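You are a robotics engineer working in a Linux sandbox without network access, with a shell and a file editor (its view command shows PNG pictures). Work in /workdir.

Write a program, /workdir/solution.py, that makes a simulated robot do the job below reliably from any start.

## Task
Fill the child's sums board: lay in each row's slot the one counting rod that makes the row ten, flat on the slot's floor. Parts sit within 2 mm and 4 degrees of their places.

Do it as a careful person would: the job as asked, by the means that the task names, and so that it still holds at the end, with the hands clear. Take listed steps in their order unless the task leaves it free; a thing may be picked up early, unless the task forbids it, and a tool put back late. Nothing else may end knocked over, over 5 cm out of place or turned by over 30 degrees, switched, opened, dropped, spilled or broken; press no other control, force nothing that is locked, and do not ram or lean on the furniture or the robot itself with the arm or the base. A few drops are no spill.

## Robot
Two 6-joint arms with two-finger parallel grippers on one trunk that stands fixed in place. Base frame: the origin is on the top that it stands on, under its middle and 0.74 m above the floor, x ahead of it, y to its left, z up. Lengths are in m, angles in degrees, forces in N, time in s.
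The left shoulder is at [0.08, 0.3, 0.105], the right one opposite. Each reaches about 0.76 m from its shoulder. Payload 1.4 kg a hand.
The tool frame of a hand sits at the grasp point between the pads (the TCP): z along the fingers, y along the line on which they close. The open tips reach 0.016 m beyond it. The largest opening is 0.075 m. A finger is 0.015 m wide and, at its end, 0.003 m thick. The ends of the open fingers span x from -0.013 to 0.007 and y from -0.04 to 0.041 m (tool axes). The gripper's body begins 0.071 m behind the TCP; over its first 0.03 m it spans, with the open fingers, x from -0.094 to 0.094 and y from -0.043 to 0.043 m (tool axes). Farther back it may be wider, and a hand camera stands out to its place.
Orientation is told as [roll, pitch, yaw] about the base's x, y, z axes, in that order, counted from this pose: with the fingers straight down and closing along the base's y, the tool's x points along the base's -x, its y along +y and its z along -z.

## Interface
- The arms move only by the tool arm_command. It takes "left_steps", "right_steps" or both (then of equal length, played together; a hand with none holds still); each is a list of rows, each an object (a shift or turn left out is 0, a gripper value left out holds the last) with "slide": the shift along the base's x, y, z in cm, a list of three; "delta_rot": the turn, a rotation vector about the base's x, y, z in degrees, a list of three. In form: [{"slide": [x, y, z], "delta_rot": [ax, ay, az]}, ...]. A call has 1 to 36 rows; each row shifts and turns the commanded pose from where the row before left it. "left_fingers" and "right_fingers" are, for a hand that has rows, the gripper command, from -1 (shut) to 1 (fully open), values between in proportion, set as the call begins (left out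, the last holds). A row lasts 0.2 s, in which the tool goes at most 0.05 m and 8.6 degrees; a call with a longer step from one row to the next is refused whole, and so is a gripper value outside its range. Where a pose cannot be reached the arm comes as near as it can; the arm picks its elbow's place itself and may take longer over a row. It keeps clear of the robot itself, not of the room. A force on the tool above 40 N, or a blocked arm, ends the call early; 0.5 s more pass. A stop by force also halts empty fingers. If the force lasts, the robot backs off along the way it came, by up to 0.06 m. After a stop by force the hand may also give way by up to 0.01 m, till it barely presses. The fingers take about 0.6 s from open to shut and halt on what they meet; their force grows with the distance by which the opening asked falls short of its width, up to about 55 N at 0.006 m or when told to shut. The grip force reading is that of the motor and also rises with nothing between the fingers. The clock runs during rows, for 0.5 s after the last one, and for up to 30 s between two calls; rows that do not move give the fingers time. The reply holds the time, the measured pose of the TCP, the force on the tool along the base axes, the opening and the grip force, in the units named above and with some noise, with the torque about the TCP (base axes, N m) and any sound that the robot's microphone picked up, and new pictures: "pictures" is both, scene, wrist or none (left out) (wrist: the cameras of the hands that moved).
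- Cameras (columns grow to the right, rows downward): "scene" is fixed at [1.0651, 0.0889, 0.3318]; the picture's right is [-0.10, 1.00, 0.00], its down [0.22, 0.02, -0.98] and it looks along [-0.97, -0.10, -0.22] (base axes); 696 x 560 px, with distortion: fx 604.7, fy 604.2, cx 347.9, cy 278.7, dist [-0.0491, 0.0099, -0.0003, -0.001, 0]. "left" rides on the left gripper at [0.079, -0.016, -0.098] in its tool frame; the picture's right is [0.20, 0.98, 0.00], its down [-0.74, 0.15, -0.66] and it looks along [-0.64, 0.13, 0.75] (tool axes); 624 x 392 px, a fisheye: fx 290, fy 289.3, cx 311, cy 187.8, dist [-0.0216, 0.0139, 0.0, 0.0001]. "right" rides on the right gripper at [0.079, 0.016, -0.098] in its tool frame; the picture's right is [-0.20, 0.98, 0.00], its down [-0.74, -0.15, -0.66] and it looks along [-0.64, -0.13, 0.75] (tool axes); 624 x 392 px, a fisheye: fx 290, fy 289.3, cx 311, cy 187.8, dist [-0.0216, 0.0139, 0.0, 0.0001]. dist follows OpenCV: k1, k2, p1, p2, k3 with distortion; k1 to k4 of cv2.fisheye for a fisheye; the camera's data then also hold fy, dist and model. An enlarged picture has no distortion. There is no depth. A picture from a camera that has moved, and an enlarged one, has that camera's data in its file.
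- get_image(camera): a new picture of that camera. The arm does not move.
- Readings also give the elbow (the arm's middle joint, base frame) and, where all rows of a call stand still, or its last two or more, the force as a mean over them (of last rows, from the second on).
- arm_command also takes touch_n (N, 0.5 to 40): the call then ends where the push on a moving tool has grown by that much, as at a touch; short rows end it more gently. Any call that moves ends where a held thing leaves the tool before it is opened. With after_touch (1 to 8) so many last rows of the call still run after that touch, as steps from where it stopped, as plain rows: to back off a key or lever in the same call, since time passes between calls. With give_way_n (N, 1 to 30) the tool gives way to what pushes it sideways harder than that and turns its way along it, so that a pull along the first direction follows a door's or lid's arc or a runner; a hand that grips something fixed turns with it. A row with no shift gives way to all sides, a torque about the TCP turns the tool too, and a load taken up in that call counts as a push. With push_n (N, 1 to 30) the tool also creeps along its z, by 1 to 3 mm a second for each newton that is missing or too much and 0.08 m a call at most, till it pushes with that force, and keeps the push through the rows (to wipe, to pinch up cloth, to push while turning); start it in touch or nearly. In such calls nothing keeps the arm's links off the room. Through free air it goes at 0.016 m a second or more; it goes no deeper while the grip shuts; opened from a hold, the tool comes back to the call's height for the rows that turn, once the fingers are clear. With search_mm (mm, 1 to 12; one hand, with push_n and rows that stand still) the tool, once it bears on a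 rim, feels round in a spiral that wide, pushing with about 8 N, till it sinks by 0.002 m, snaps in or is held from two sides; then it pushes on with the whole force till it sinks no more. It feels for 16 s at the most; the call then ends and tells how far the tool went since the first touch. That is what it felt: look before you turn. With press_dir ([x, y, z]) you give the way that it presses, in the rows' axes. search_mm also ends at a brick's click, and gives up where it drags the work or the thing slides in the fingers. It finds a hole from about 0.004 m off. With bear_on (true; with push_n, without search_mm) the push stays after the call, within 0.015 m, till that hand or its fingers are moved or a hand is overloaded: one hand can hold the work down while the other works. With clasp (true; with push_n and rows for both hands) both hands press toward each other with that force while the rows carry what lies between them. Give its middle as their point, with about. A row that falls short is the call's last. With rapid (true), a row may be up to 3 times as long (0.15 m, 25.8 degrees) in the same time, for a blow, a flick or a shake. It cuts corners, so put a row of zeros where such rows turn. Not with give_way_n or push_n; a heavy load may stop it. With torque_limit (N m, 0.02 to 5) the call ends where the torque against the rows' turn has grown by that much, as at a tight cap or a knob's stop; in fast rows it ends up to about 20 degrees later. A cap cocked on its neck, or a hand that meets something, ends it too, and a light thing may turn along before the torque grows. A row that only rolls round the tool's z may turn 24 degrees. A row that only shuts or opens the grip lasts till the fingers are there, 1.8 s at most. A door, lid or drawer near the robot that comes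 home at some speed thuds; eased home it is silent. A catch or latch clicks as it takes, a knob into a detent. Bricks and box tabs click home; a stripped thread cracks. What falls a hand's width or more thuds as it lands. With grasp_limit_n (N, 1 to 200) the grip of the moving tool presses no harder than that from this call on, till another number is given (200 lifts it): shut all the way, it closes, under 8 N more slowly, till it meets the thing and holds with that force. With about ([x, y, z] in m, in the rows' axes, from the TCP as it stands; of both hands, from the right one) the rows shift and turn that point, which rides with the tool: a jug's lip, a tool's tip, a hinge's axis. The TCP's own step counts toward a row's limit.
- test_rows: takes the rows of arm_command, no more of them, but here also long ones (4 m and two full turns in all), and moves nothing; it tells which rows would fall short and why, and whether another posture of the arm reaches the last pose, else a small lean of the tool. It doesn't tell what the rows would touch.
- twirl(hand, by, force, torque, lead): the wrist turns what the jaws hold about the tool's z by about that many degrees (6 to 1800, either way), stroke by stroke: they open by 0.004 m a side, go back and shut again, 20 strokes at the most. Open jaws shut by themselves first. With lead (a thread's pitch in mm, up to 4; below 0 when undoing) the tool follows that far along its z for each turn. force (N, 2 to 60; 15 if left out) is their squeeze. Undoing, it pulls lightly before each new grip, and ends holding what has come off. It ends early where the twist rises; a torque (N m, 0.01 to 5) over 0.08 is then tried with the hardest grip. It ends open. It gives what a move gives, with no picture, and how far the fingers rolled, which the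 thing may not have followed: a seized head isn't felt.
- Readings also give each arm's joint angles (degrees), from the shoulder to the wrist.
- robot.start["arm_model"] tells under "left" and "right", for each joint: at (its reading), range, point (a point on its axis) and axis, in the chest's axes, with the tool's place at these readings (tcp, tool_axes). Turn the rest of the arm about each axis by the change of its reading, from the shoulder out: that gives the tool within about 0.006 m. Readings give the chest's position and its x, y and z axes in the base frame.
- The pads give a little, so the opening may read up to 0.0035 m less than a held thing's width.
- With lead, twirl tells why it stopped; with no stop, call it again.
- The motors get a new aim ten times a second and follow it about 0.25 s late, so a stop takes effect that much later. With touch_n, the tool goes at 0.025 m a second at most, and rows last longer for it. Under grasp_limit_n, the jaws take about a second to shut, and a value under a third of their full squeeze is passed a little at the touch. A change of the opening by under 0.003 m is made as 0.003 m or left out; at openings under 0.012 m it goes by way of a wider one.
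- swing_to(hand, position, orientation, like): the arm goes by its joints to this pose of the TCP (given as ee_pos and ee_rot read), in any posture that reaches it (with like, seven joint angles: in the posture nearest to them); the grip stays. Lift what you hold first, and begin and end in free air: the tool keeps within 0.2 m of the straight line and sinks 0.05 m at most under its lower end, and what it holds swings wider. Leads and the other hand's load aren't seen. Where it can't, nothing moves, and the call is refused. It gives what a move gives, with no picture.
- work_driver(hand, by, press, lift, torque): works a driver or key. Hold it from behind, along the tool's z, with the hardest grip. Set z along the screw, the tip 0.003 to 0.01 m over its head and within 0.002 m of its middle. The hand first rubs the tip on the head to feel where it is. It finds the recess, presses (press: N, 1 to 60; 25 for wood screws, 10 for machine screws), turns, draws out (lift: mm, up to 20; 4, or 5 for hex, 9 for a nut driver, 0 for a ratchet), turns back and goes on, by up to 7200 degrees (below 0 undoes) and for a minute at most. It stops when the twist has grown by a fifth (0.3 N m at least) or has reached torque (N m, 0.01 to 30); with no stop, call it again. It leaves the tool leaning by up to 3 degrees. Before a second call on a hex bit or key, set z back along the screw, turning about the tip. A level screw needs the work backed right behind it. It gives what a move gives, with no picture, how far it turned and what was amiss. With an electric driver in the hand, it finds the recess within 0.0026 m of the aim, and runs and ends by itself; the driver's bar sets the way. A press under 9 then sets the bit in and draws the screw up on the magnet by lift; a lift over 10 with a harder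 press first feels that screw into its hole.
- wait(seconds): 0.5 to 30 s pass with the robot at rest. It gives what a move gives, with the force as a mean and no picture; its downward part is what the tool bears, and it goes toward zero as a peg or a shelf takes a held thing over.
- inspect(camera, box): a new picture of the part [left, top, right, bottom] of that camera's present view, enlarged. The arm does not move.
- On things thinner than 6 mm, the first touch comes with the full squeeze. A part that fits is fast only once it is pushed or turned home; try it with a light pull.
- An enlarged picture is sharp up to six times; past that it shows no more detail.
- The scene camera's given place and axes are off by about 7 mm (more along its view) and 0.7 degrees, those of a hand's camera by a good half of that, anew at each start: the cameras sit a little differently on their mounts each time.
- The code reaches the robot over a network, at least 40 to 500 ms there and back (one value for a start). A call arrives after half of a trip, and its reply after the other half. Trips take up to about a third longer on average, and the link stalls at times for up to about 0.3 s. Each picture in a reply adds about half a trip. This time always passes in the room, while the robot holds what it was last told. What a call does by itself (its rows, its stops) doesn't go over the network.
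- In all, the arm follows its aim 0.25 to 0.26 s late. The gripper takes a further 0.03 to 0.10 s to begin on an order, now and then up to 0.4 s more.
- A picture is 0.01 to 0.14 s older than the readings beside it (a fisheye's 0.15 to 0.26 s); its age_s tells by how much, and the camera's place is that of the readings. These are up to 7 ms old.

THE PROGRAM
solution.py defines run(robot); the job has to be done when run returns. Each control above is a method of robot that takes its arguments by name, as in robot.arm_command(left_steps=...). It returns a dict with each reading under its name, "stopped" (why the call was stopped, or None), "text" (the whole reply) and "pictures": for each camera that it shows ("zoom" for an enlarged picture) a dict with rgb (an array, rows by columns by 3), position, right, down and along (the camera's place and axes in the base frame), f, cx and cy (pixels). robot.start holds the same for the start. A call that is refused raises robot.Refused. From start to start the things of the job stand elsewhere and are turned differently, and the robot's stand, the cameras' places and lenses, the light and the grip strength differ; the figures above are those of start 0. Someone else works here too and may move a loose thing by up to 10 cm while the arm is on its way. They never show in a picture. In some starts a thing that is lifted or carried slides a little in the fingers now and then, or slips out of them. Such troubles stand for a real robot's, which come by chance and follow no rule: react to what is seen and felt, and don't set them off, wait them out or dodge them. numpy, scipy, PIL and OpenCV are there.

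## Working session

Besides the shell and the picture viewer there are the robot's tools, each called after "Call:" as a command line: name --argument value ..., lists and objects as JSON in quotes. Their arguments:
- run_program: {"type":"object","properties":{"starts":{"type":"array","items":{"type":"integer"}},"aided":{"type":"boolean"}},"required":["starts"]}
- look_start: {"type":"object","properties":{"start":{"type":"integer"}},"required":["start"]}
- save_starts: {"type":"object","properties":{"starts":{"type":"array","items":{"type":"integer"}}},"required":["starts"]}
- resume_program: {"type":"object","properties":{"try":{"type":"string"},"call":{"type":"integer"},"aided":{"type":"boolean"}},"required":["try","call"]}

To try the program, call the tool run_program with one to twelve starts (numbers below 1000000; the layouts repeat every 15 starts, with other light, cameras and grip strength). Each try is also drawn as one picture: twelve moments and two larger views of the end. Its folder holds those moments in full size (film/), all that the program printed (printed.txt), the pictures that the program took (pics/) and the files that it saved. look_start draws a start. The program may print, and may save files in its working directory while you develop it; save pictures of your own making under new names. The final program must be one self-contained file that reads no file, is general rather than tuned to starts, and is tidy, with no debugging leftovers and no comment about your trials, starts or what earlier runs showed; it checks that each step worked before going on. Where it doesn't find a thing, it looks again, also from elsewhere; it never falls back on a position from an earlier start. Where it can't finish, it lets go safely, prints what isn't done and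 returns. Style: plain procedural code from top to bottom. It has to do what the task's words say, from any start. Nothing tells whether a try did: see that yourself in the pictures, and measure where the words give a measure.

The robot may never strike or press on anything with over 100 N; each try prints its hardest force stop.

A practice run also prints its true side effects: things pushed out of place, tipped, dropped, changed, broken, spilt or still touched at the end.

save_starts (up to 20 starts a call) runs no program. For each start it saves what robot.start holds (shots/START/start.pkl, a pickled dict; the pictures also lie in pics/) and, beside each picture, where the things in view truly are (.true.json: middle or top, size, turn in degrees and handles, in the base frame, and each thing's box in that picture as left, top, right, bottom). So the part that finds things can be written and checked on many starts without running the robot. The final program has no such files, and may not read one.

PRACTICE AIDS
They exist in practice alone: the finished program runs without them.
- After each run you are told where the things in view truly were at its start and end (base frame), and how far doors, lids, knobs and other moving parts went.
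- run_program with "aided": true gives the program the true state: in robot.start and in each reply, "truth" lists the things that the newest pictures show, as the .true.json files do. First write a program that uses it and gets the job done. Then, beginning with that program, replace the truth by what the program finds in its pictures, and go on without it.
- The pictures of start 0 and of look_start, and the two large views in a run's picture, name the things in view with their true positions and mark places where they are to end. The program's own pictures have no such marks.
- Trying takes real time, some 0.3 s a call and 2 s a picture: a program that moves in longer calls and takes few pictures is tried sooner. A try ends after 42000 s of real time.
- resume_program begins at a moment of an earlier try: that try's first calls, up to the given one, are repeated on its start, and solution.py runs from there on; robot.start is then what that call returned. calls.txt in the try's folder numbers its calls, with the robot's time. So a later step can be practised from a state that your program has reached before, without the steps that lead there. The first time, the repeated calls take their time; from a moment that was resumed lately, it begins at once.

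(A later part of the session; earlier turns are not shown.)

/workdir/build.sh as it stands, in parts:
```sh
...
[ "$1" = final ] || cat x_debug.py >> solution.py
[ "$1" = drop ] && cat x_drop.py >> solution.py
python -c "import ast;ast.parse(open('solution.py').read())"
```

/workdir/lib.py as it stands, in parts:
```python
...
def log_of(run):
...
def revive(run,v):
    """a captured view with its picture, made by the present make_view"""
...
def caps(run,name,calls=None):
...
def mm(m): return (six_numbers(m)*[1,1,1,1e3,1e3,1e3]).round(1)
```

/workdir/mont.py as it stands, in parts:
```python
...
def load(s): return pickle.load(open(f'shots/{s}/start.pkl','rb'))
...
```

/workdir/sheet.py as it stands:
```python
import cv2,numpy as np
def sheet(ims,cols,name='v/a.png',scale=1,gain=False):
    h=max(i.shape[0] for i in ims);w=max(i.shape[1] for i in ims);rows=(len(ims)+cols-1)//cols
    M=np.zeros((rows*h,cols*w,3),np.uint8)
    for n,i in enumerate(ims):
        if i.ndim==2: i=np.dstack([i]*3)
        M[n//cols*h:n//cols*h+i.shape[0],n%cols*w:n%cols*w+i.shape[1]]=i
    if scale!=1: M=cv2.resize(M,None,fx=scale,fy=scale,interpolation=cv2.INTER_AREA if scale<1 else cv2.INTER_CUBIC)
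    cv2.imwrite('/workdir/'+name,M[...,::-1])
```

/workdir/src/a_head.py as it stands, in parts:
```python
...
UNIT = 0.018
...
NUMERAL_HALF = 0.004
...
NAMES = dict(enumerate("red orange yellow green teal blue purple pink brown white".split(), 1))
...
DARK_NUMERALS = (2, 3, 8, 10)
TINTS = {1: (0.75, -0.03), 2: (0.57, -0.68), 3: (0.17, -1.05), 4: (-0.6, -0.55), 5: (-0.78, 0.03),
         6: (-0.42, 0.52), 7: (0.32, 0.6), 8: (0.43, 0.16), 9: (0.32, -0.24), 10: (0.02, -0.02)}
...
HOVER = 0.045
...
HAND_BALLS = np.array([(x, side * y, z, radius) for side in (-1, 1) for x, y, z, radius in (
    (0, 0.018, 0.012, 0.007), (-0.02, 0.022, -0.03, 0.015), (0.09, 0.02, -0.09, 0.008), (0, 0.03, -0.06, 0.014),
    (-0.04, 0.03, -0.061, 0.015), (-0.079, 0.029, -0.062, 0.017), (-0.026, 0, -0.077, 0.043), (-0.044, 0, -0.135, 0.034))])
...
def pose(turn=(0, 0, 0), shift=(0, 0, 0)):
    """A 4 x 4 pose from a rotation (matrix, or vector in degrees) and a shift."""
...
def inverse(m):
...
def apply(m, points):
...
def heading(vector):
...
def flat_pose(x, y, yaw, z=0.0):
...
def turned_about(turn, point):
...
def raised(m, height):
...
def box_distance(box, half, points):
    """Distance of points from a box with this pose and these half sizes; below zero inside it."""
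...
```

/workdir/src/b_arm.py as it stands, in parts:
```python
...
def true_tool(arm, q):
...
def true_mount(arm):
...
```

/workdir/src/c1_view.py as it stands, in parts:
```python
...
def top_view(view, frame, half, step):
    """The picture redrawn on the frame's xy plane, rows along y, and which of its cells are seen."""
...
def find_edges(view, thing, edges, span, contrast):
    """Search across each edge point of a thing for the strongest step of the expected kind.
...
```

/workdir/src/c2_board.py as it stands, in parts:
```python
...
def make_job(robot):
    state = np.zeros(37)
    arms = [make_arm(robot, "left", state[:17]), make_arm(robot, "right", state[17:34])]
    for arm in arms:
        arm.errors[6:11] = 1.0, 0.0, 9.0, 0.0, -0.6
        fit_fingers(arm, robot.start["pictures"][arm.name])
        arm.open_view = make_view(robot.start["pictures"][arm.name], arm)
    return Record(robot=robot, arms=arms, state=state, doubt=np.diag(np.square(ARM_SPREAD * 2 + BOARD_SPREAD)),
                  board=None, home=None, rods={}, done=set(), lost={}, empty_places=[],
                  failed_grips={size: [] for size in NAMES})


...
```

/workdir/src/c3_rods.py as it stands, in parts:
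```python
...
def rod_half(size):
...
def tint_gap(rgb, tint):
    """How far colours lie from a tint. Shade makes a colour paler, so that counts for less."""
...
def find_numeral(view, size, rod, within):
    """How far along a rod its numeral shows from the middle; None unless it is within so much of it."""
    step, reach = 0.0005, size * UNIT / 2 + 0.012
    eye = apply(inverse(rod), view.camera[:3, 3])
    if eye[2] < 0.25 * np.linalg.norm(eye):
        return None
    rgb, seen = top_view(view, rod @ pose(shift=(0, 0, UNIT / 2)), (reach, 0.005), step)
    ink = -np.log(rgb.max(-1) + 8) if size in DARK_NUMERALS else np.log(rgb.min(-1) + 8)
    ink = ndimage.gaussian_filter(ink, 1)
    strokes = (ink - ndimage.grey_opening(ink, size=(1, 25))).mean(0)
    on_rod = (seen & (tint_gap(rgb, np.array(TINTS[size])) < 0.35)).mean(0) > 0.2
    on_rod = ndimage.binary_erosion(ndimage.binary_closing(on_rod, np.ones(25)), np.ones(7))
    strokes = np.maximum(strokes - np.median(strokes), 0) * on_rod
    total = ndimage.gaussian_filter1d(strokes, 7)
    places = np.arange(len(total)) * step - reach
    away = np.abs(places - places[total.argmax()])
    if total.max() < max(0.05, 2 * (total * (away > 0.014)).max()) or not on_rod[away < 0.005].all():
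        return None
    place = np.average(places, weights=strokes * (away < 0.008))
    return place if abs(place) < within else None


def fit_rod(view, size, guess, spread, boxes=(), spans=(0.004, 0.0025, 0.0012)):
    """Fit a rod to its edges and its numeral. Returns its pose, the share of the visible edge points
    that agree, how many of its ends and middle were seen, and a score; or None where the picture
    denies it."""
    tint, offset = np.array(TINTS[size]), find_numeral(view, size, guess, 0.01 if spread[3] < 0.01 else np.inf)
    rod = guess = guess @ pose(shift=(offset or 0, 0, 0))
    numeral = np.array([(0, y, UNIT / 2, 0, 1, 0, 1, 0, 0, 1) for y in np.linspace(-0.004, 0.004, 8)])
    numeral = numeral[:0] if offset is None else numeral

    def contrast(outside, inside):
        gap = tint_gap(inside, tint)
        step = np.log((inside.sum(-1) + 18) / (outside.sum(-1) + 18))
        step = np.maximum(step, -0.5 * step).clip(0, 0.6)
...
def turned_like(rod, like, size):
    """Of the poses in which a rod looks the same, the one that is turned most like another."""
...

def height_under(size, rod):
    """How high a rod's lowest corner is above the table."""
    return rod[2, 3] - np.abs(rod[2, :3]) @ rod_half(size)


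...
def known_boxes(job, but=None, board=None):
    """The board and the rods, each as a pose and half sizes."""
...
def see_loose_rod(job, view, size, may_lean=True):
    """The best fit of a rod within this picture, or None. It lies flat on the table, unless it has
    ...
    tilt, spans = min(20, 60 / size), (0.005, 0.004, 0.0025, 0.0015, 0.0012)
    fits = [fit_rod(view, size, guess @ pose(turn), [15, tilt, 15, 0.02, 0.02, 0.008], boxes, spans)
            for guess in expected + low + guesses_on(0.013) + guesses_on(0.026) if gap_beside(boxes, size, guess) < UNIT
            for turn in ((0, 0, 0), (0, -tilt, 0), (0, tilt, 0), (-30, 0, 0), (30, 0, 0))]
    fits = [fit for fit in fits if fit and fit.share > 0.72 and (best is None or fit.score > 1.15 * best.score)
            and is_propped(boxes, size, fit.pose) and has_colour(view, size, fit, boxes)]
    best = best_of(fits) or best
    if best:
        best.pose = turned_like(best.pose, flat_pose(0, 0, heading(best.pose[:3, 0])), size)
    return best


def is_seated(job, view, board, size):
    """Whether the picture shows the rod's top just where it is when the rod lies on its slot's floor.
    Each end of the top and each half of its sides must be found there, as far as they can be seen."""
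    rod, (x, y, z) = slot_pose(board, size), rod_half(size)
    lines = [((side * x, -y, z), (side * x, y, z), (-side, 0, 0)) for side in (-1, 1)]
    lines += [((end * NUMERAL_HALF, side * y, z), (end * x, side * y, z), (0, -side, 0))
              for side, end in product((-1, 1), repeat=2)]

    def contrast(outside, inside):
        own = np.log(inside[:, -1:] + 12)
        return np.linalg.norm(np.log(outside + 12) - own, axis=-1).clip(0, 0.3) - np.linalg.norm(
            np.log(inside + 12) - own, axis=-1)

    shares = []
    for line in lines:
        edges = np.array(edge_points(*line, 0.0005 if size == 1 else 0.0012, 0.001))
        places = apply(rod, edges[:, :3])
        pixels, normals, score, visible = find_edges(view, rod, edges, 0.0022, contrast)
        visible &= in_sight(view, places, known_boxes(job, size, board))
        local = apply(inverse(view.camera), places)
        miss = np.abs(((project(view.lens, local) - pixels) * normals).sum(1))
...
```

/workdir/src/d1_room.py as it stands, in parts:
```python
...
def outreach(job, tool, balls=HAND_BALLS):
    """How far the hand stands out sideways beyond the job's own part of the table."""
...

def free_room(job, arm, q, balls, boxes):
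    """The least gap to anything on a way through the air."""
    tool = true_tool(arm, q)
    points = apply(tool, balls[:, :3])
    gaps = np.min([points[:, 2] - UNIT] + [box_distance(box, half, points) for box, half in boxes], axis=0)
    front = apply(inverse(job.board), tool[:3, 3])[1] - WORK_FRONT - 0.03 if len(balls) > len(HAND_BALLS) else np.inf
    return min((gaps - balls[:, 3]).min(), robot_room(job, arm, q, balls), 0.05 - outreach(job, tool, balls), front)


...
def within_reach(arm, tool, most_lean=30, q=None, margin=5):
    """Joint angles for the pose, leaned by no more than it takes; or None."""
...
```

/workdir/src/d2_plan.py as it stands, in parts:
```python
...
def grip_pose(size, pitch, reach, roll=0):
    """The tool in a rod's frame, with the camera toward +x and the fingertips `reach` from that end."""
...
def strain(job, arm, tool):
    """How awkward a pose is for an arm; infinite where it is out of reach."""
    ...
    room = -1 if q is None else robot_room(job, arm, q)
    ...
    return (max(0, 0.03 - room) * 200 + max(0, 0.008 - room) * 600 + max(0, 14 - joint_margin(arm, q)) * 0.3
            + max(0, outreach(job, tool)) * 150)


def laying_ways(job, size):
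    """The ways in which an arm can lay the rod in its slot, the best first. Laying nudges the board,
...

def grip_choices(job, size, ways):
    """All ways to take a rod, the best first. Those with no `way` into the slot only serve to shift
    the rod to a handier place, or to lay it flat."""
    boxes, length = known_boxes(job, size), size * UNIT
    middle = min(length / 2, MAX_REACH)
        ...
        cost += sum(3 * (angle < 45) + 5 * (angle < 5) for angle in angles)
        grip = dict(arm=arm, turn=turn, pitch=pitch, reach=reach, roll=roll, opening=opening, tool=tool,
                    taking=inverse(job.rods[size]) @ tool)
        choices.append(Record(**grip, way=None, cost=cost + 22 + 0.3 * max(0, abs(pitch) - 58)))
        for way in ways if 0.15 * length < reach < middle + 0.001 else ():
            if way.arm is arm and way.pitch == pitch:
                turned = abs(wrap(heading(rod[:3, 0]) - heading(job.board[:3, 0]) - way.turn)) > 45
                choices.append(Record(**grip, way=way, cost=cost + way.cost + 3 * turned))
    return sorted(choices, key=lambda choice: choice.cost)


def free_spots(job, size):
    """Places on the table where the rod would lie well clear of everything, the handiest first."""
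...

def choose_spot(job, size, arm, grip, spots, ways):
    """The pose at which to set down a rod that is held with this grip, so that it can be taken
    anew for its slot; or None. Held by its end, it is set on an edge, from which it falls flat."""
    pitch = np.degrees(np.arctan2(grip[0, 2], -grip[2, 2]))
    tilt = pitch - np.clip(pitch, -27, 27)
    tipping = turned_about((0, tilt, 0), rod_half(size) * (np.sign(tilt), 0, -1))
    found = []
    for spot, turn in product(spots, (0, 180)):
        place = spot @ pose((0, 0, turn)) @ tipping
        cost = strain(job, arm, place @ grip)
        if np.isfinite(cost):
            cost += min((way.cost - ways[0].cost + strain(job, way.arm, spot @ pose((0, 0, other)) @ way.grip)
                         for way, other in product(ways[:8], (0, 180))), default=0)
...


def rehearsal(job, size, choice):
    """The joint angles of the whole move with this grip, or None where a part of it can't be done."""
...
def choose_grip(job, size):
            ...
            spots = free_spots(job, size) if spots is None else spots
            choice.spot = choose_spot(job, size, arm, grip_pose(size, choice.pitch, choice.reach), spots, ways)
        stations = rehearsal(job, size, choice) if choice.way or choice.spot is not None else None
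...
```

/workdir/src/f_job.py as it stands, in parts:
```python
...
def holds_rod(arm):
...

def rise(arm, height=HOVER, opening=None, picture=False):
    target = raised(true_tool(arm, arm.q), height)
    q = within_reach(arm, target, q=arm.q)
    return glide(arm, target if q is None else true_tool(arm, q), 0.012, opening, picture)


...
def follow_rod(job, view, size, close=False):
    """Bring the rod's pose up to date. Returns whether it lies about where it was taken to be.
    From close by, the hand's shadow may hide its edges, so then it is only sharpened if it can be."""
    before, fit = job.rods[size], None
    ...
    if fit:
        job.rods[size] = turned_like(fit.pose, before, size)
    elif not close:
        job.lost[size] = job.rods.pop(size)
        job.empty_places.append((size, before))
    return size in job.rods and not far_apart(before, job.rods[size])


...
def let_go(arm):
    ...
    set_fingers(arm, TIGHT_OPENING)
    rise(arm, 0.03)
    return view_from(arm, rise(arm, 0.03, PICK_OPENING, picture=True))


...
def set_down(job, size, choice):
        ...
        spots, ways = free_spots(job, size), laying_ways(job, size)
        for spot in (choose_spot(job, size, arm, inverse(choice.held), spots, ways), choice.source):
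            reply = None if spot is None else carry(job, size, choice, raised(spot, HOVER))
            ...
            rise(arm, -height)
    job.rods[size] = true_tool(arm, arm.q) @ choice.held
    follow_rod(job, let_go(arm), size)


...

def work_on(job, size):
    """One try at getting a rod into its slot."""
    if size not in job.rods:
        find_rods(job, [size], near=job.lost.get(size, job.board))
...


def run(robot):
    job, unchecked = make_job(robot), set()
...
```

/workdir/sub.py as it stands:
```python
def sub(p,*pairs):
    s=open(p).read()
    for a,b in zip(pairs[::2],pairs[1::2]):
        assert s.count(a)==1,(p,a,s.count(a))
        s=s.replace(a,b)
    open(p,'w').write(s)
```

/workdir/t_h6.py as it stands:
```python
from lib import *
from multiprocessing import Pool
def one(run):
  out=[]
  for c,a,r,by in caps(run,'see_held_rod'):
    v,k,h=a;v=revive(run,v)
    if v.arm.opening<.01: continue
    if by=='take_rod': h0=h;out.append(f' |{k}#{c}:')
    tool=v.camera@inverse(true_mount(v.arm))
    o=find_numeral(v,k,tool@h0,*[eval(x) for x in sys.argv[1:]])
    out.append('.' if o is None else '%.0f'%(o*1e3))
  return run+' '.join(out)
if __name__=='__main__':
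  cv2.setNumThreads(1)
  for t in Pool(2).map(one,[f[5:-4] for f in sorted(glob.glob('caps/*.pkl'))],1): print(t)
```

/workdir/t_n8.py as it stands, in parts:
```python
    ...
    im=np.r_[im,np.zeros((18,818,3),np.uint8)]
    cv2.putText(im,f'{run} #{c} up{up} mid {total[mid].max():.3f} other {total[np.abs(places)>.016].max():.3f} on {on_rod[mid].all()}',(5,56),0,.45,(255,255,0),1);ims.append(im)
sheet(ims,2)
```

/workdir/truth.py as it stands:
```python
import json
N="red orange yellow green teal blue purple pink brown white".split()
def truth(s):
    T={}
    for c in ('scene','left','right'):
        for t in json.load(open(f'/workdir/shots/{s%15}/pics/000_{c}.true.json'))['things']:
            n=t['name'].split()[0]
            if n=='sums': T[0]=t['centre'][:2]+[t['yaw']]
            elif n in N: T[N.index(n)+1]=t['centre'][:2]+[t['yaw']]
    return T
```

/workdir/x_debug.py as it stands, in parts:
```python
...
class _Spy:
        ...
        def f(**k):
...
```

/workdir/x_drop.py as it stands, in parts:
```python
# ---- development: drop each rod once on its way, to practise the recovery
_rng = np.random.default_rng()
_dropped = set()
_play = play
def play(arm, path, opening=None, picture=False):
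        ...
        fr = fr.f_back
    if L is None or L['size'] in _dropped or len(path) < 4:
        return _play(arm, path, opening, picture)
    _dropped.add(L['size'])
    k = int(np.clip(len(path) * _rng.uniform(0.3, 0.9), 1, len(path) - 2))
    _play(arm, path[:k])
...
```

View /workdir/v/a.png

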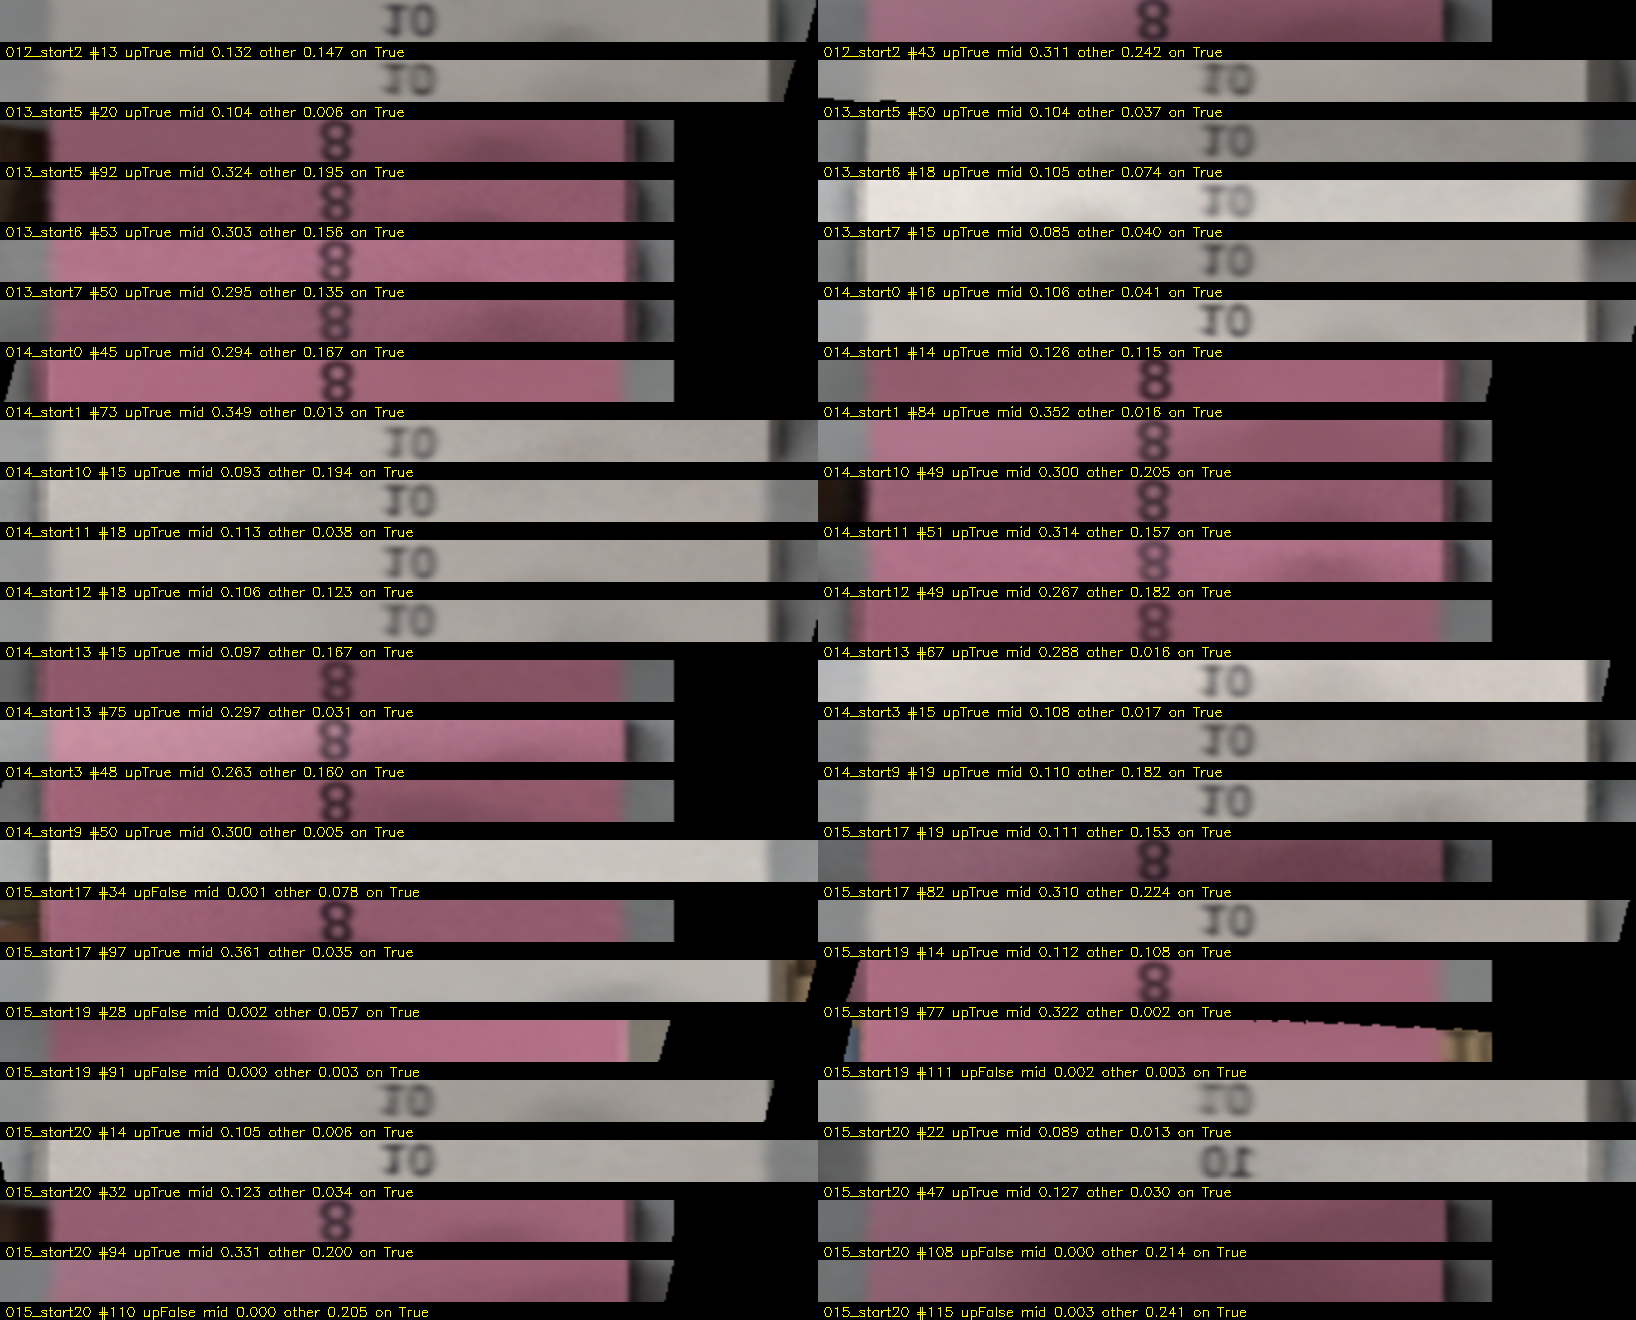

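```bash
cd /workdir && export OMP_NUM_THREADS=1; python - <<'E'
from sub import sub
sub('src/c3_rods.py',
'''    step, reach = 0.0005, size * UNIT / 2 + 0.012
''','''    step, reach = 0.0005, within + 0.016
''',
'''0.01 if spread[3] < 0.01 else np.inf)''','''0.01 if spread[3] < 0.01 else 0.005 + size * UNIT / 4)''')
E
python t_n6.py '*' | tr '|' '\n' | grep -v ':N* *$' | tr '\n' '|' ; echo; python t_h6.py 0.01
```

```text
012_start2 |013_start5 |013_start6 |013_start7 |014_start0 |014_start1 |014_start10 |10#15:NN. |014_start11 |2#180 T90:. |2#199 T90:... |1#205:N.N |2#220 T90:. |2#270 T90:. |2#298 T90:. |2#322 T90:. |2#351 T90:.|014_start12 |3#123:NN. |014_start13 |014_start3 |1#148:NN.|014_start9 |5#116:NN. |015_start17 |10#34 T180:... |7#126 T90:. |7#128 T90:... |015_start19 |10#28 T174:.... |9#62:... |8#91 T90:..... |8#111 T90:... |7#140 T90:... |6#168 T90:... |3#255 T90:... |015_start20 |9#76 T89:. |9#79 T89:... |8#108 T86:. |8#110 T86:.. |8#115 T86:... |
012_start2 |10#18: 4 5 5 4  |9#33: -3 -3 -3  |8#47: -0 1 1 0  |7#62: -1 -1 -1 -1 -1 -1 -1 -1 -1 -1 -1 -1 -1  |6#88: 0 -0 -0  |5#103: -1 -1 -1 -1  |4#117: -3 -3 -3  |3#130: -3 -2 -2  |2#143: -2 -1 -1 -1  |1#158: -0 -0 -0 0 0
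013_start5 |10#55: . . . . . . . .  |9#83: -3 -4 -4  |8#96: -0 . .  |7#109: -1 -1 -1 -1  |6#123: -2 -2 -2  |5#136: . -3 -3  |4#151: -1 -1 -1 -1  |3#166: -3 -3 -3 -3 -3  |2#181: -1 -1 -1  |1#196: -2 -2 -2
013_start6 |10#23: 2 2 . 2 2 . 2  |9#42: -1 -1 -1 -1 -1  |8#57: 0 -0 -0 .  |7#72: -2 -2 -2  |6#86: -2 -2 -2 -2  |5#101: 0 0 0  |4#114: -1 -1 -1 -1 -1  |3#130: -1 -0 -1  |2#143: -2 -3 -3  |1#157: -1 -0 -0
013_start7 |10#19: 1 1 0 1 1 1  |9#37: -3 -3 -3 -3 -3 -3 -3  |8#54: 1 . 1 1  |7#69: -0 -0 -0  |6#83: -1 -1 -1  |5#96: -1 -1 -1  |4#110: -2 -1 -1 -1 -1  |3#126: -2 -2 -2  |2#139: -2 -3 -3  |1#153: 1 2 2
014_start0 |10#20: 1 1 1  |9#35: -1 -1 -1 -1  |8#49: . . . . .  |7#65: -0 -0 -1  |6#79: -1 -1 -1  |5#93: -2 -3 -3  |4#106: -1 -1 -1  |3#120: -1 . .  |2#134: -2 -2 -2  |1#148: -1 -1 -1
014_start1 |10#18: -2 -2 -2  |9#43: -2 -2 -2 -2 -2 -2  |9#63: -1 -1 -1  |8#89: 1 1 1  |7#104: -1 -1 -1  |6#118: -0 0 0  |5#131: -1 -0 -0  |4#145: -0 -0 -0  |3#158: -1 -1 -1  |2#172: -1 -2 .  |1#185: -0 0 0
014_start10 |10#19: 2 . 2 1 2 .  |9#39: -1 -1 -1 -1  |8#53: 0 0 .  |7#67: -2 -2 -2 -2 -2  |6#83: -0 -0 -0 -0 -0 -0 -0  |5#101: 0 0 0  |4#114: -1 -1 -1 -1 -1  |3#137: -2 . .  |2#152: -1 -1 -1  |1#166: -2 -2 -1 -1
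014_start11 |10#22: . 1 1 0  |9#38: -3 -2 -2 -2 -2 -2 -2  |8#55: -0 -1 -1  |7#69: -1 -1 -1  |6#83: -1 -1 -1  |5#97: -1 -1 -1  |4#111: -2 -2 -2  |3#126: -2 -1 -1  |2#139: -3  |1#209: -0 -0 -0
014_start12 |10#22: 0 -1 -1  |9#39: -1 -0 -0 -0  |8#53: -0 . .  |7#67: -1 -1 -1  |6#81: -1 -1 -1  |5#95: . -0 0 -0  |4#110: -0 -0 -0 -0 -0  |3#127: . -4 -4  |2#140: -3 -3 -3  |1#154: -1 -1 -0
014_start13 |10#19: -1 -2 -2 -2 -1  |9#35: -3 -3 -3 -3 -3 -3 -3  |9#56: -1 -1 -1 -1  |8#79: -0 -0 -0  |7#93: -1 -1 -1  |6#107: -0 -0 -0 -0  |5#122: -1 -1 -1  |4#136: -0 -0 -0  |3#149: -2 -2 -2  |2#162: -0 . . . . .  |1#182: -0 0 0
014_start3 |10#20: 3 2 2  |9#34: -1 -1 -0 -1 -1 -1  |8#53: 2 3 3 3  |7#68: -0 -0 -0  |6#82: 0 0 0  |5#98: 0 0 0  |4#112: -1 -1 -1  |3#125: -2 -2 -2 -2  |2#139: . . .  |1#152: -1 -0 1
014_start9 |10#23: 2 1 1 1 1  |9#39: -2 -2 -2  |8#54: -0 -0 -0  |7#68: -1 -1 -1  |6#82: -1 -1 -1  |5#120: . -6 -6  |4#133: -0 -0 -0  |3#147: -2 -1 -1  |2#160: -1 -3 -3  |1#173: -1 -1 -1 -1
015_start17 |10#23: -0  |10#38: 8 . .  |9#52: -1  |9#73: -1 -1 -1  |8#86: -2  |8#101: -1 -1 -1 -1  |7#116: 1  |7#132: . . .  |6#145: -0
015_start19 |10#18: 0  |10#33: . . . . . .  |9#51: -0  |9#66: . . .  |8#81: 0  |8#97: 5 5 5 6  |8#115: 1 2 2  |7#129: -1  |7#144: . . . . .  |6#159: -0  |6#172: . . .  |5#186: -1  |5#200: 0 0 0  |4#213: -1  |4#231: . -3 -3  |3#245: -3  |3#259: . . .  |2#273: -2
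015_start20 |10#37: 1  |10#51: 2 2 1 2  |9#66: -1  |9#83: . . . .  |8#98: -1  |8#119: . 7 6  |7#134: -1
```

```bash
cd /workdir && export OMP_NUM_THREADS=1; cat > t_n9.py <<'E'
from lib import *
from multiprocessing import Pool
def one(run):
  out=[];L=log_of(run)
  for c,a,r,by in caps(run,'see_held_rod'):
    v,k,h=a;v=revive(run,v)
    if v.arm.opening<.01 or (run=='013_start5' and k==10): continue
    if by=='take_rod': h0=h;up=True
    tool=v.camera@inverse(true_mount(v.arm))
    t=[t['tilt'] for t in L[v.call][2].get('truth',[]) if t['name'].startswith(NAMES[k])]
    if t: up=t[0]<45
    rgb,seen=top_view(v,tool@h0@pose(shift=(0,0,UNIT/2)),(k*UNIT/2+.012,.005),.0005)
    out.append((run,c,k,'held',up,rgb,seen))
  return out
if __name__=='__main__':
  cv2.setNumThreads(1)
  pickle.dump(sum(Pool(2).map(one,[f[5:-4] for f in sorted(glob.glob('caps/*.pkl'))],1),[]),open('n9.pkl','wb'))
E
python t_n9.py; cat > t_n10.py <<'E'
from lib import *
R=pickle.load(open('n9.pkl','rb'));ims=[];seen_=set()
for run,c,size,by,up,rgb,seen in R:
    key=(run,size,up)
    if size not in DARK_NUMERALS or key in seen_ or (up and run[:3]!='014'): continue
    seen_.add(key);m=rgb.shape[1]//2
    im=np.clip(rgb*(.3+.7*seen[...,None])*2,0,255)[:,m-52:m+53].astype(np.uint8);im=cv2.resize(im,None,fx=3,fy=3)
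    im=np.r_[im,np.zeros((18,315,3),np.uint8)]
    cv2.putText(im,f'{run} #{c} up{up}',(5,77),0,.45,(255,255,0),1);ims.append((size,len(ims),im))
sheet([i[2] for i in sorted(ims)],5)
E
python t_n10.py && echo ok
```

```text
ok
```

View /workdir/v/a.png

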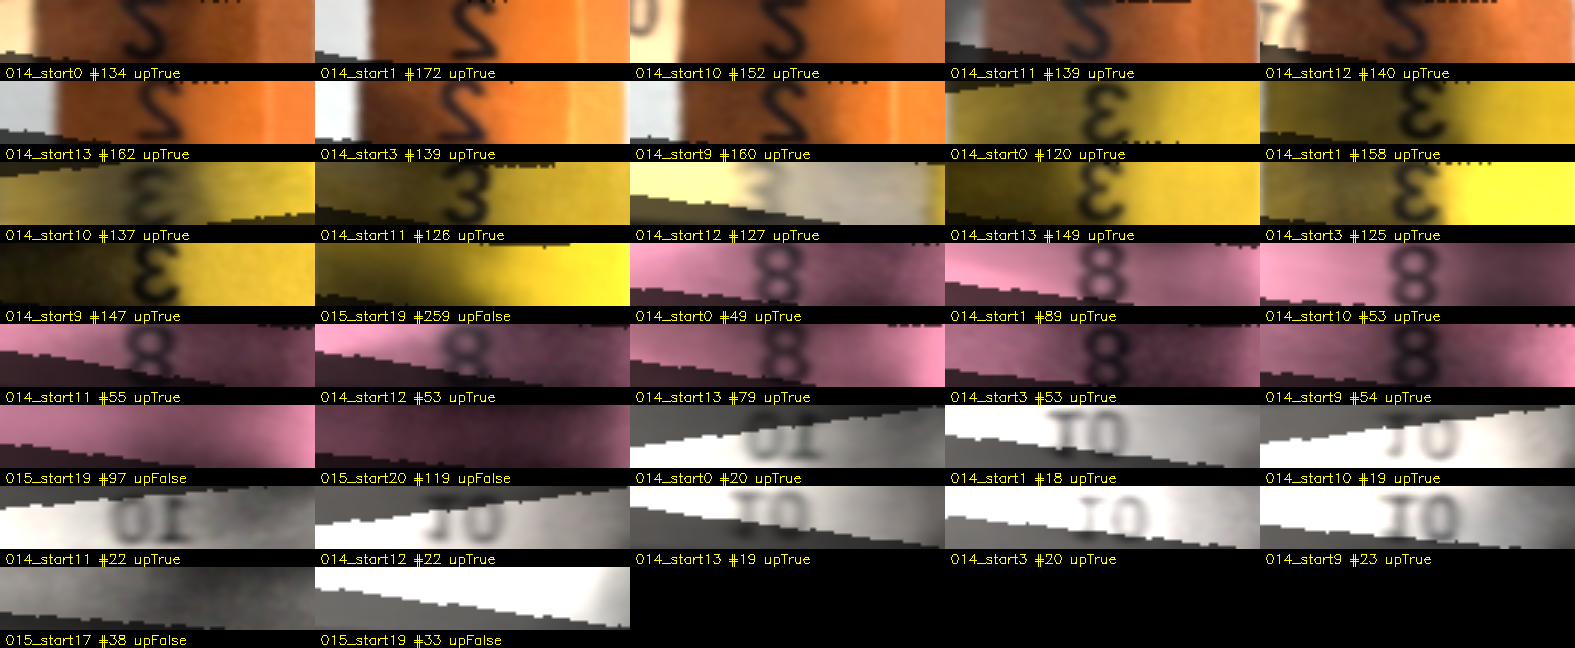

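```bash
cd /workdir && export OMP_NUM_THREADS=1; cat > t_n11.py <<'E'
from lib import *
R=pickle.load(open('n9.pkl','rb'))+pickle.load(open('n7.pkl','rb'))
def det(size,rgb,seen,el,within=.01):
    step=.0005;m=rgb.shape[1]//2;n=min(m,round((within+.016)/step));rgb,seen=rgb[:,m-n:m+n+1],seen[:,m-n:m+n+1];reach=n*step
    ink = -np.log(rgb.max(-1) + 8) if size in DARK_NUMERALS else np.log(rgb.min(-1) + 8)
    ink = ndimage.gaussian_filter(ink, 1)
    strokes = (ink - ndimage.grey_opening(ink, size=el)).mean(0)
    on_rod = (seen & (tint_gap(rgb, np.array(TINTS[size])) < 0.35)).mean(0) > 0.2
    on_rod = ndimage.binary_erosion(ndimage.binary_closing(on_rod, np.ones(25)), np.ones(7))
    strokes = np.maximum(strokes - np.median(strokes), 0) * on_rod
    total = ndimage.gaussian_filter1d(strokes, 7)
    places = np.arange(len(total)) * step - reach
    away = np.abs(places - places[total.argmax()])
    if total.max() <= 2 * (total * (away > 0.014)).max() or not on_rod[away < 0.005].all(): return 0,0
    p=np.average(places, weights=strokes * (away < 0.008))
    return (total.max(),p*1e3) if abs(p)<within else (0,0)
for el in((1,25),(1,15),(1,11),(1,9),(7,7),(9,9),(5,11)):
    D=np.array([(size,by=='held',up,*det(size,rgb,seen,el)) for run,c,size,by,up,rgb,seen in R if not(run=='015_start19' and size==9 and c>55)])
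    print(el,'blank top',np.sort(D[D[:,2]==0,3])[-4:].round(3).tolist())
    for held in(0,1):
      t=''
      for nm,ks in(('10',[10]),('8',[8]),('23',[2,3]),('1',[1]),('rest',[4,5,6,7,9])):
        A=D[np.isin(D[:,0],ks)&(D[:,1]==held)&(D[:,2]==1)];F=A[A[:,3]>0]
        t+=' | %s %d/%d min %.3f o %.1f±%.1f'%(nm,len(F),len(A),np.percentile(F[:,3],3),F[:,4].mean(),F[:,4].std())
      print('  ',held,t)
E
python t_n11.py
```

```text
(1, 25) blank top [0.07, 0.073, 0.193, 0.21]
   0  | 10 66/66 min 0.081 o 0.3±1.5 | 8 58/58 min 0.242 o -0.1±0.3 | 23 80/81 min 0.172 o 0.2±0.7 | 1 35/37 min 0.177 o -0.1±0.5 | rest 242/243 min 0.312 o -0.0±0.4
   1  | 10 55/56 min 0.047 o 1.1±1.6 | 8 37/49 min 0.129 o 0.2±1.1 | 23 65/79 min 0.123 o -1.8±0.8 | 1 40/40 min 0.223 o -0.5±0.8 | rest 253/257 min 0.245 o -1.1±1.0
(1, 15) blank top [0.025, 0.028, 0.166, 0.178]
   0  | 10 66/66 min 0.040 o 0.2±1.4 | 8 58/58 min 0.120 o -0.1±0.2 | 23 80/81 min 0.128 o 0.4±0.7 | 1 30/37 min 0.156 o -0.1±0.5 | rest 242/243 min 0.148 o 0.1±0.5
   1  | 10 56/56 min 0.048 o 0.9±1.6 | 8 49/49 min 0.098 o 0.0±0.9 | 23 76/79 min 0.101 o -1.5±0.8 | 1 39/40 min 0.128 o -0.2±1.2 | rest 253/257 min 0.151 o -1.2±1.1
(1, 11) blank top [0.015, 0.016, 0.154, 0.166]
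   0  | 10 66/66 min 0.027 o -0.4±1.3 | 8 58/58 min 0.066 o -0.1±0.2 | 23 80/81 min 0.082 o 0.5±0.7 | 1 29/37 min 0.178 o 0.2±0.4 | rest 242/243 min 0.070 o 0.2±0.6
   1  | 10 56/56 min 0.046 o 0.5±1.8 | 8 49/49 min 0.073 o 0.1±0.9 | 23 76/79 min 0.081 o -1.5±0.8 | 1 38/40 min 0.105 o -0.5±1.1 | rest 253/257 min 0.080 o -1.2±1.1
(1, 9) blank top [0.01, 0.011, 0.136, 0.141]
   0  | 10 66/66 min 0.018 o -0.7±1.3 | 8 58/58 min 0.053 o -0.1±0.2 | 23 80/81 min 0.057 o 0.6±0.7 | 1 29/37 min 0.126 o 0.2±0.4 | rest 242/243 min 0.054 o 0.2±0.6
   1  | 10 56/56 min 0.040 o 0.3±2.0 | 8 49/49 min 0.059 o 0.0±0.9 | 23 76/79 min 0.062 o -1.5±0.8 | 1 37/40 min 0.083 o -0.7±1.0 | rest 253/257 min 0.058 o -1.1±1.1
(7, 7) blank top [0.017, 0.019, 0.153, 0.158]
   0  | 10 66/66 min 0.033 o -0.8±1.6 | 8 58/58 min 0.103 o -0.2±0.3 | 23 80/81 min 0.076 o 0.3±0.5 | 1 37/37 min 0.090 o -0.3±0.4 | rest 242/243 min 0.078 o 0.0±0.4
   1  | 10 56/56 min 0.049 o -0.0±1.9 | 8 49/49 min 0.093 o -0.4±0.8 | 23 76/79 min 0.100 o -1.1±0.9 | 1 40/40 min 0.125 o -0.7±0.6 | rest 253/257 min 0.098 o -1.1±1.0
(9, 9) blank top [0.026, 0.027, 0.207, 0.215]
   0  | 10 66/66 min 0.040 o -0.8±1.5 | 8 58/58 min 0.122 o -0.1±0.3 | 23 80/81 min 0.118 o 0.3±0.5 | 1 37/37 min 0.175 o -0.1±0.4 | rest 242/243 min 0.113 o 0.1±0.4
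   1  | 10 56/56 min 0.054 o 0.1±1.9 | 8 49/49 min 0.119 o -0.3±0.8 | 23 76/79 min 0.123 o -1.2±0.9 | 1 40/40 min 0.209 o -0.7±0.6 | rest 253/257 min 0.145 o -1.1±1.0
(5, 11) blank top [0.019, 0.019, 0.171, 0.186]
   0  | 10 66/66 min 0.039 o -0.5±1.3 | 8 58/58 min 0.092 o -0.1±0.2 | 23 80/81 min 0.112 o 0.4±0.6 | 1 34/37 min 0.149 o -0.1±0.7 | rest 242/243 min 0.114 o 0.1±0.5
   1  | 10 56/56 min 0.053 o 0.4±1.8 | 8 49/49 min 0.088 o -0.1±0.8 | 23 76/79 min 0.106 o -1.3±0.8 | 1 39/40 min 0.146 o -0.6±0.8 | rest 253/257 min 0.131 o -1.2±1.0
```

```bash
cd /workdir && export OMP_NUM_THREADS=1; python - <<'E'
from sub import sub
sub('src/c3_rods.py',
'size=(1, 25))','size=9)',
'max(0.05, 2 * (total','max(0.033, 2 * (total',
'''def height_under(''','''def top_up(rod, size):
    """The same rod, with the z axis on its uppermost long face."""
    return turned_like(rod, flat_pose(0, 0, heading(rod[:3, 0])), size)


def height_under(''',
'''        best.pose = turned_like(best.pose, flat_pose(0, 0, heading(best.pose[:3, 0])), size)
''','''        best.pose = top_up(best.pose, size)
''',
'''        places = apply(rod, edges[:, :3])
        pixels, normals, score, visible = find_edges(view, rod, edges, 0.0022, contrast)''',
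'''        edges = edges[(size > 1) | (np.abs(edges[:, 1]) > NUMERAL_HALF)]
        places = apply(rod, edges[:, :3])
        pixels, normals, score, visible = find_edges(view, rod, edges, 0.0022, contrast)''')
sub('src/c2_board.py','''lost={}, empty_places=[],
''','''lost={}, empty_places=[], blank_faces={},
''')
sub('src/d2_plan.py',
'''            + max(0, outreach(job, tool)) * 150)''','''            + max(0, 55 - q[2]) * 0.1 + max(0, outreach(job, tool)) * 150)''',
'''def grip_choices(job, size, ways):
    """All ways to take a rod, the best first. Those with no `way` into the slot only serve to shift
    the rod to a handier place, or to lay it flat."""
''','''def shifting(job, size, grip):
    """This grip as a way to set the rod down elsewhere, with the `tipping` that it is given there.
    Held by its end, it is set on an edge from which it falls flat. While its numeral is sought, it
    is set on an edge from which it rolls over, so that a face comes up that has not yet been seen."""
    tilt, roll, cost = grip.pitch - np.clip(grip.pitch, -27, 27), 0, 0.3 * max(0, abs(grip.pitch) - 58)
    if size in job.blank_faces and grip.pitch == 0:
        seen, side = min((sum(side * face @ grip.turn[:3, 1] > 0.5 for face in job.blank_faces[size]), side) for side in (-1, 1))
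        roll, cost = 58 * side, 5 * min(seen, 2) - 15
    tipping = turned_about((roll, tilt, 0), rod_half(size) * (np.sign(tilt), -np.sign(roll), -1))
    return Record(**{**vars(grip), "way": None, "tipping": tipping, "cost": grip.cost + cost + 22})


def grip_choices(job, size, ways):
    """All ways to take a rod, the best first. Those with no `way` into the slot only serve to shift it."""
''',
'''        grip = dict(arm=arm, turn=turn, pitch=pitch, reach=reach, roll=roll, opening=opening, tool=tool,
                    taking=inverse(job.rods[size]) @ tool)
        choices.append(Record(**grip, way=None, cost=cost + 22 + 0.3 * max(0, abs(pitch) - 58)))
        for way in ways if 0.15 * length < reach < middle + 0.001 else ():
''','''        grip = shifting(job, size, Record(arm=arm, turn=turn, pitch=pitch, reach=reach, roll=roll, opening=opening,
                                          tool=tool, taking=inverse(job.rods[size]) @ tool, cost=cost))
        choices.append(grip)
        for way in ways if 0.15 * length < reach < middle + 0.001 and size not in job.blank_faces else ():
''',
'''choices.append(Record(**grip, way=way, cost=cost + way.cost + 3 * turned))''',
'''choices.append(Record(**{**vars(grip), "way": way, "cost": cost + way.cost + 10 * turned}))''',
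'''def choose_spot(job, size, arm, grip, spots, ways):
    """The pose at which to set down a rod that is held with this grip, so that it can be taken
    anew for its slot; or None. Held by its end, it is set on an edge, from which it falls flat."""
    pitch = np.degrees(np.arctan2(grip[0, 2], -grip[2, 2]))
    tilt = pitch - np.clip(pitch, -27, 27)
    tipping = turned_about((0, tilt, 0), rod_half(size) * (np.sign(tilt), 0, -1))
    found = []
    for spot, turn in product(spots, (0, 180)):
        place = spot @ pose((0, 0, turn)) @ tipping
        cost = strain(job, arm, place @ grip)
        if np.isfinite(cost):
''','''def choose_spot(job, size, choice, spots, ways):
    """The pose at which to set down a rod that is held in this way, so that it can be taken anew for
    its slot; or None."""
    grip, boxes, found = grip_pose(size, choice.pitch, choice.reach), known_boxes(job, size), []
    for spot, turn in product(spots, (0, 180)):
        place = spot @ pose((0, 0, turn)) @ choice.tipping
        cost = strain(job, choice.arm, place @ grip)
        if np.isfinite(cost) and gap_round(boxes, place @ grip, HAND_BALLS) > 0.008:
''',
'''choose_spot(job, size, arm, grip_pose(size, choice.pitch, choice.reach), spots, ways)''','''choose_spot(job, size, choice, spots, ways)''')
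sub('src/d1_room.py',
'''def free_room(job''','''def gap_round(boxes, tool, balls):
    """The least gap between balls that ride on the tool and these boxes."""
    return min((box_distance(box, half, apply(tool, balls[:, :3])) - balls[:, 3]).min() for box, half in boxes)


def free_room(job''',
'''    points = apply(tool, balls[:, :3])
    gaps = np.min([points[:, 2] - UNIT] + [box_distance(box, half, points) for box, half in boxes], axis=0)
''','''    below = (apply(tool, balls[:, :3])[:, 2] - balls[:, 3]).min() - UNIT
''',
'''    return min((gaps - balls[:, 3]).min(), robot_room''','''    return min(below, gap_round(boxes, tool, balls), robot_room''')
sub('src/f_job.py',
'''def rise(arm, height=HOVER, opening=None, picture=False):
    target = raised(true_tool(arm, arm.q), height)
''','''def rise(arm, height=HOVER, opening=None, picture=False, back=0.0):
    """Lift the tool, and draw it back along the fingers."""
    target = raised(true_tool(arm, arm.q), height) @ pose(shift=(0, 0, -back))
''',
'''    rise(arm, 0.03)
    return view_from''','''    rise(arm, 0, back=0.03)
    return view_from''',
'''    """Bring the rod's pose up to date. Returns whether it lies about where it was taken to be.
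''','''    """Bring the rod's pose up to date. Returns whether it lies about as it was taken to lie.
''',
'''        job.rods[size] = turned_like(fit.pose, before, size)
''','''        job.rods[size] = turned_like(fit.pose, before, size)
        if size in job.blank_faces and fit.pose[2, 2] > 0.8 and find_numeral(view, size, fit.pose, 0.004) is not None:
            del job.blank_faces[size]
            return False
''',
'''choose_spot(job, size, arm, inverse(choice.held), spots, ways)''','''choose_spot(job, size, choice, spots, ways)''',
'''    job.rods[size] = true_tool(arm, arm.q) @ choice.held
''','''    rod = true_tool(arm, arm.q) @ choice.held
    job.rods[size] = top_up(rod, size)
    if not holds_rod(arm):
        job.blank_faces[size] = []
    elif size in job.blank_faces:
        job.blank_faces[size] = apply(inverse(job.rods[size]) @ rod @ inverse(choice.turn), [*job.blank_faces[size], (0, 0, 1)])
''',
'''def run(robot):''','''def bring_numeral_up(job, size):
    """Roll a fallen rod over till its numeral is on top again. Failing that, it is laid as it is."""
    for _ in range(10):
        if size in job.blank_faces:
            work_on(job, size)
    job.blank_faces.pop(size, None)


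def run(robot):''',
'''            work_on(job, size)
            if next_rod''','''            work_on(job, size)
            bring_numeral_up(job, size)
            if next_rod''')
sub('x_drop.py','''_rng = np.random.default_rng()
''','',"""    _dropped.add(L['size'])
""","""    _dropped.add(L['size']); _rng = np.random.default_rng([L['size'], int(L['job'].robot.start['pictures']['left']['rgb'].sum())])
""","len(path) < 4:","len(path) < 4 or not holds_rod(arm):")
E
cat > t_s3.py <<'E'
from lib import *
import lib
for run,cs in (('014_start11',[152,135]),('015_start19',[28,91,140,255]),('015_start20',[76]),('014_start3',[148]),('014_start10',[15]),('014_start12',[18]),('013_start7',[149])):
  for c,a,r,by in caps(run,'follow_rod',cs):
    job,v,k=a[:3]
    job.failed_grips={s:[] for s in NAMES};job.home=job.board
    v=revive(run,v);n=see_loose_rod(job,v,k);job.rods[k]=n.pose
    for job.blank_faces in ({},{k:[]}):
      t0=time.time();ways=laying_ways(job,k);C=grip_choices(job,k,ways);spots=free_spots(job,k)
      for i,ch in enumerate(C[:20]):
        g=grip_pose(k,ch.pitch,ch.reach)
        ch.spot=choose_spot(job,k,ch,spots,ways)
        if ch.spot is not None and rehearsal(job,k,ch) is not None:
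          print(run,c,k,len(C),i,ch.arm.name,round(ch.cost,1),ch.pitch,round(ch.reach,3),ch.roll,bool(ch.way),ch.way is None and (mm(inverse(job.board)@ch.spot).round(),round(strain(job,ch.arm,ch.spot@g),1),within_reach(ch.arm,ch.spot@g,0).round()),round(time.time()-t0,1));break
      else: print(run,c,k,'none')
E
python t_s3.py
```

```text
014_start11 135 2 480 0 left 0.0 0 0.018 0 True False 2.5
014_start11 135 2 253 0 left 7.0 0 0.018 0 False (array([-45., -45.,  82., 318., -70.,  12.]), np.float64(0.0), array([ 21.,  39.,  98.,  74., 142.,  31.])) 4.0
014_start11 152 2 118 0 left 26.3 -58 0.012 0 False (array([  0., -31.,  -0., 233., -70.,  17.]), 0.0, array([  2.,   9., 115.,  57.,  63., -92.])) 2.5
014_start11 152 2 118 0 left 26.3 -58 0.012 0 False (array([  0., -31.,  -0., 233., -70.,  17.]), 0.0, array([  2.,   9., 115.,  57.,  63., -92.])) 2.5
015_start19 28 10 430 0 left 0.7 -8 0.055 0 True False 3.0
015_start19 28 10 429 0 left 7.9 0 0.055 0 False (array([-45., -45.,  82., 318., 230.,  12.]), 0.0, array([-66.,   7., 157., -40.,  98., -87.])) 5.1
015_start19 91 8 329 0 left 2.6 0 0.055 8 True False 3.0
015_start19 91 8 261 0 left 9.6 0 0.055 8 False (array([-28., -67., 121., 262., 192.,  12.]), 0.0, array([-36.,  21., 126.,  25., 147., -14.])) 4.6
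015_start19 140 7 643 0 left 0.3 0 0.055 0 True False 3.9
015_start19 140 7 469 0 left 7.3 0 0.055 0 False (array([ -58.,   -0.,   -0., -270.,   32.,   12.]), 0.0, array([ 88.,   6., 147.,   4., 143., -31.])) 6.4
015_start19 255 3 549 0 left 0.2 0 0.027 0 True False 1.4
015_start19 255 3 313 0 left 7.2 0 0.027 0 False (array([ -58.,   -0.,   -0., -210.,    2.,   12.]), 0.0, array([ 76.,  -2., 158., -12., 137., -47.])) 1.6
015_start20 76 9 798 0 left 3.0 8 0.055 0 True False 4.7
015_start20 76 9 490 0 left 7.7 0 0.055 0 False (array([ -58.,   -0.,   -0., -270.,  -58.,   12.]), 0.0, array([ 80.,  60.,  56.,  44., 146., -23.])) 5.4
014_start3 148 1 400 0 left 10.0 0 0.009 0 True False 1.5
014_start3 148 1 208 0 left 7.0 0 0.009 0 False (array([ -58.,   -0.,   -0., -180.,    2.,   12.]), np.float64(2.4), array([ 95.,  -6., 160., -16., 136., -50.])) 1.5
014_start10 15 10 565 0 right 5.5 16 0.055 0 True False 4.6
014_start10 15 10 506 0 right 7.1 0 0.055 0 False (array([ -55.,  -23.,   41., -308.,  -92.,   12.]), np.float64(5.6), array([-41.,   3., 148.,  19.,  31.,   5.])) 5.7
014_start12 18 10 610 0 right 7.6 8 0.055 0 True False 5.7
014_start12 18 10 491 0 right 7.1 0 0.055 0 False (array([ -55.,  -23.,   41., -308.,  -92.,   12.]), np.float64(6.5), array([-48.,  -8., 159.,  23.,  33.,   7.])) 6.1
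013_start7 149 1 308 0 left 6.3 -8 0.009 0 True False 2.1
013_start7 149 1 162 0 right 7.2 0 0.009 0 False (array([ -45.,  -45.,   82., -252., -130.,   12.]), np.float64(2.0), array([-19.,  34., 106.,  62.,  35., -22.])) 2.4
```

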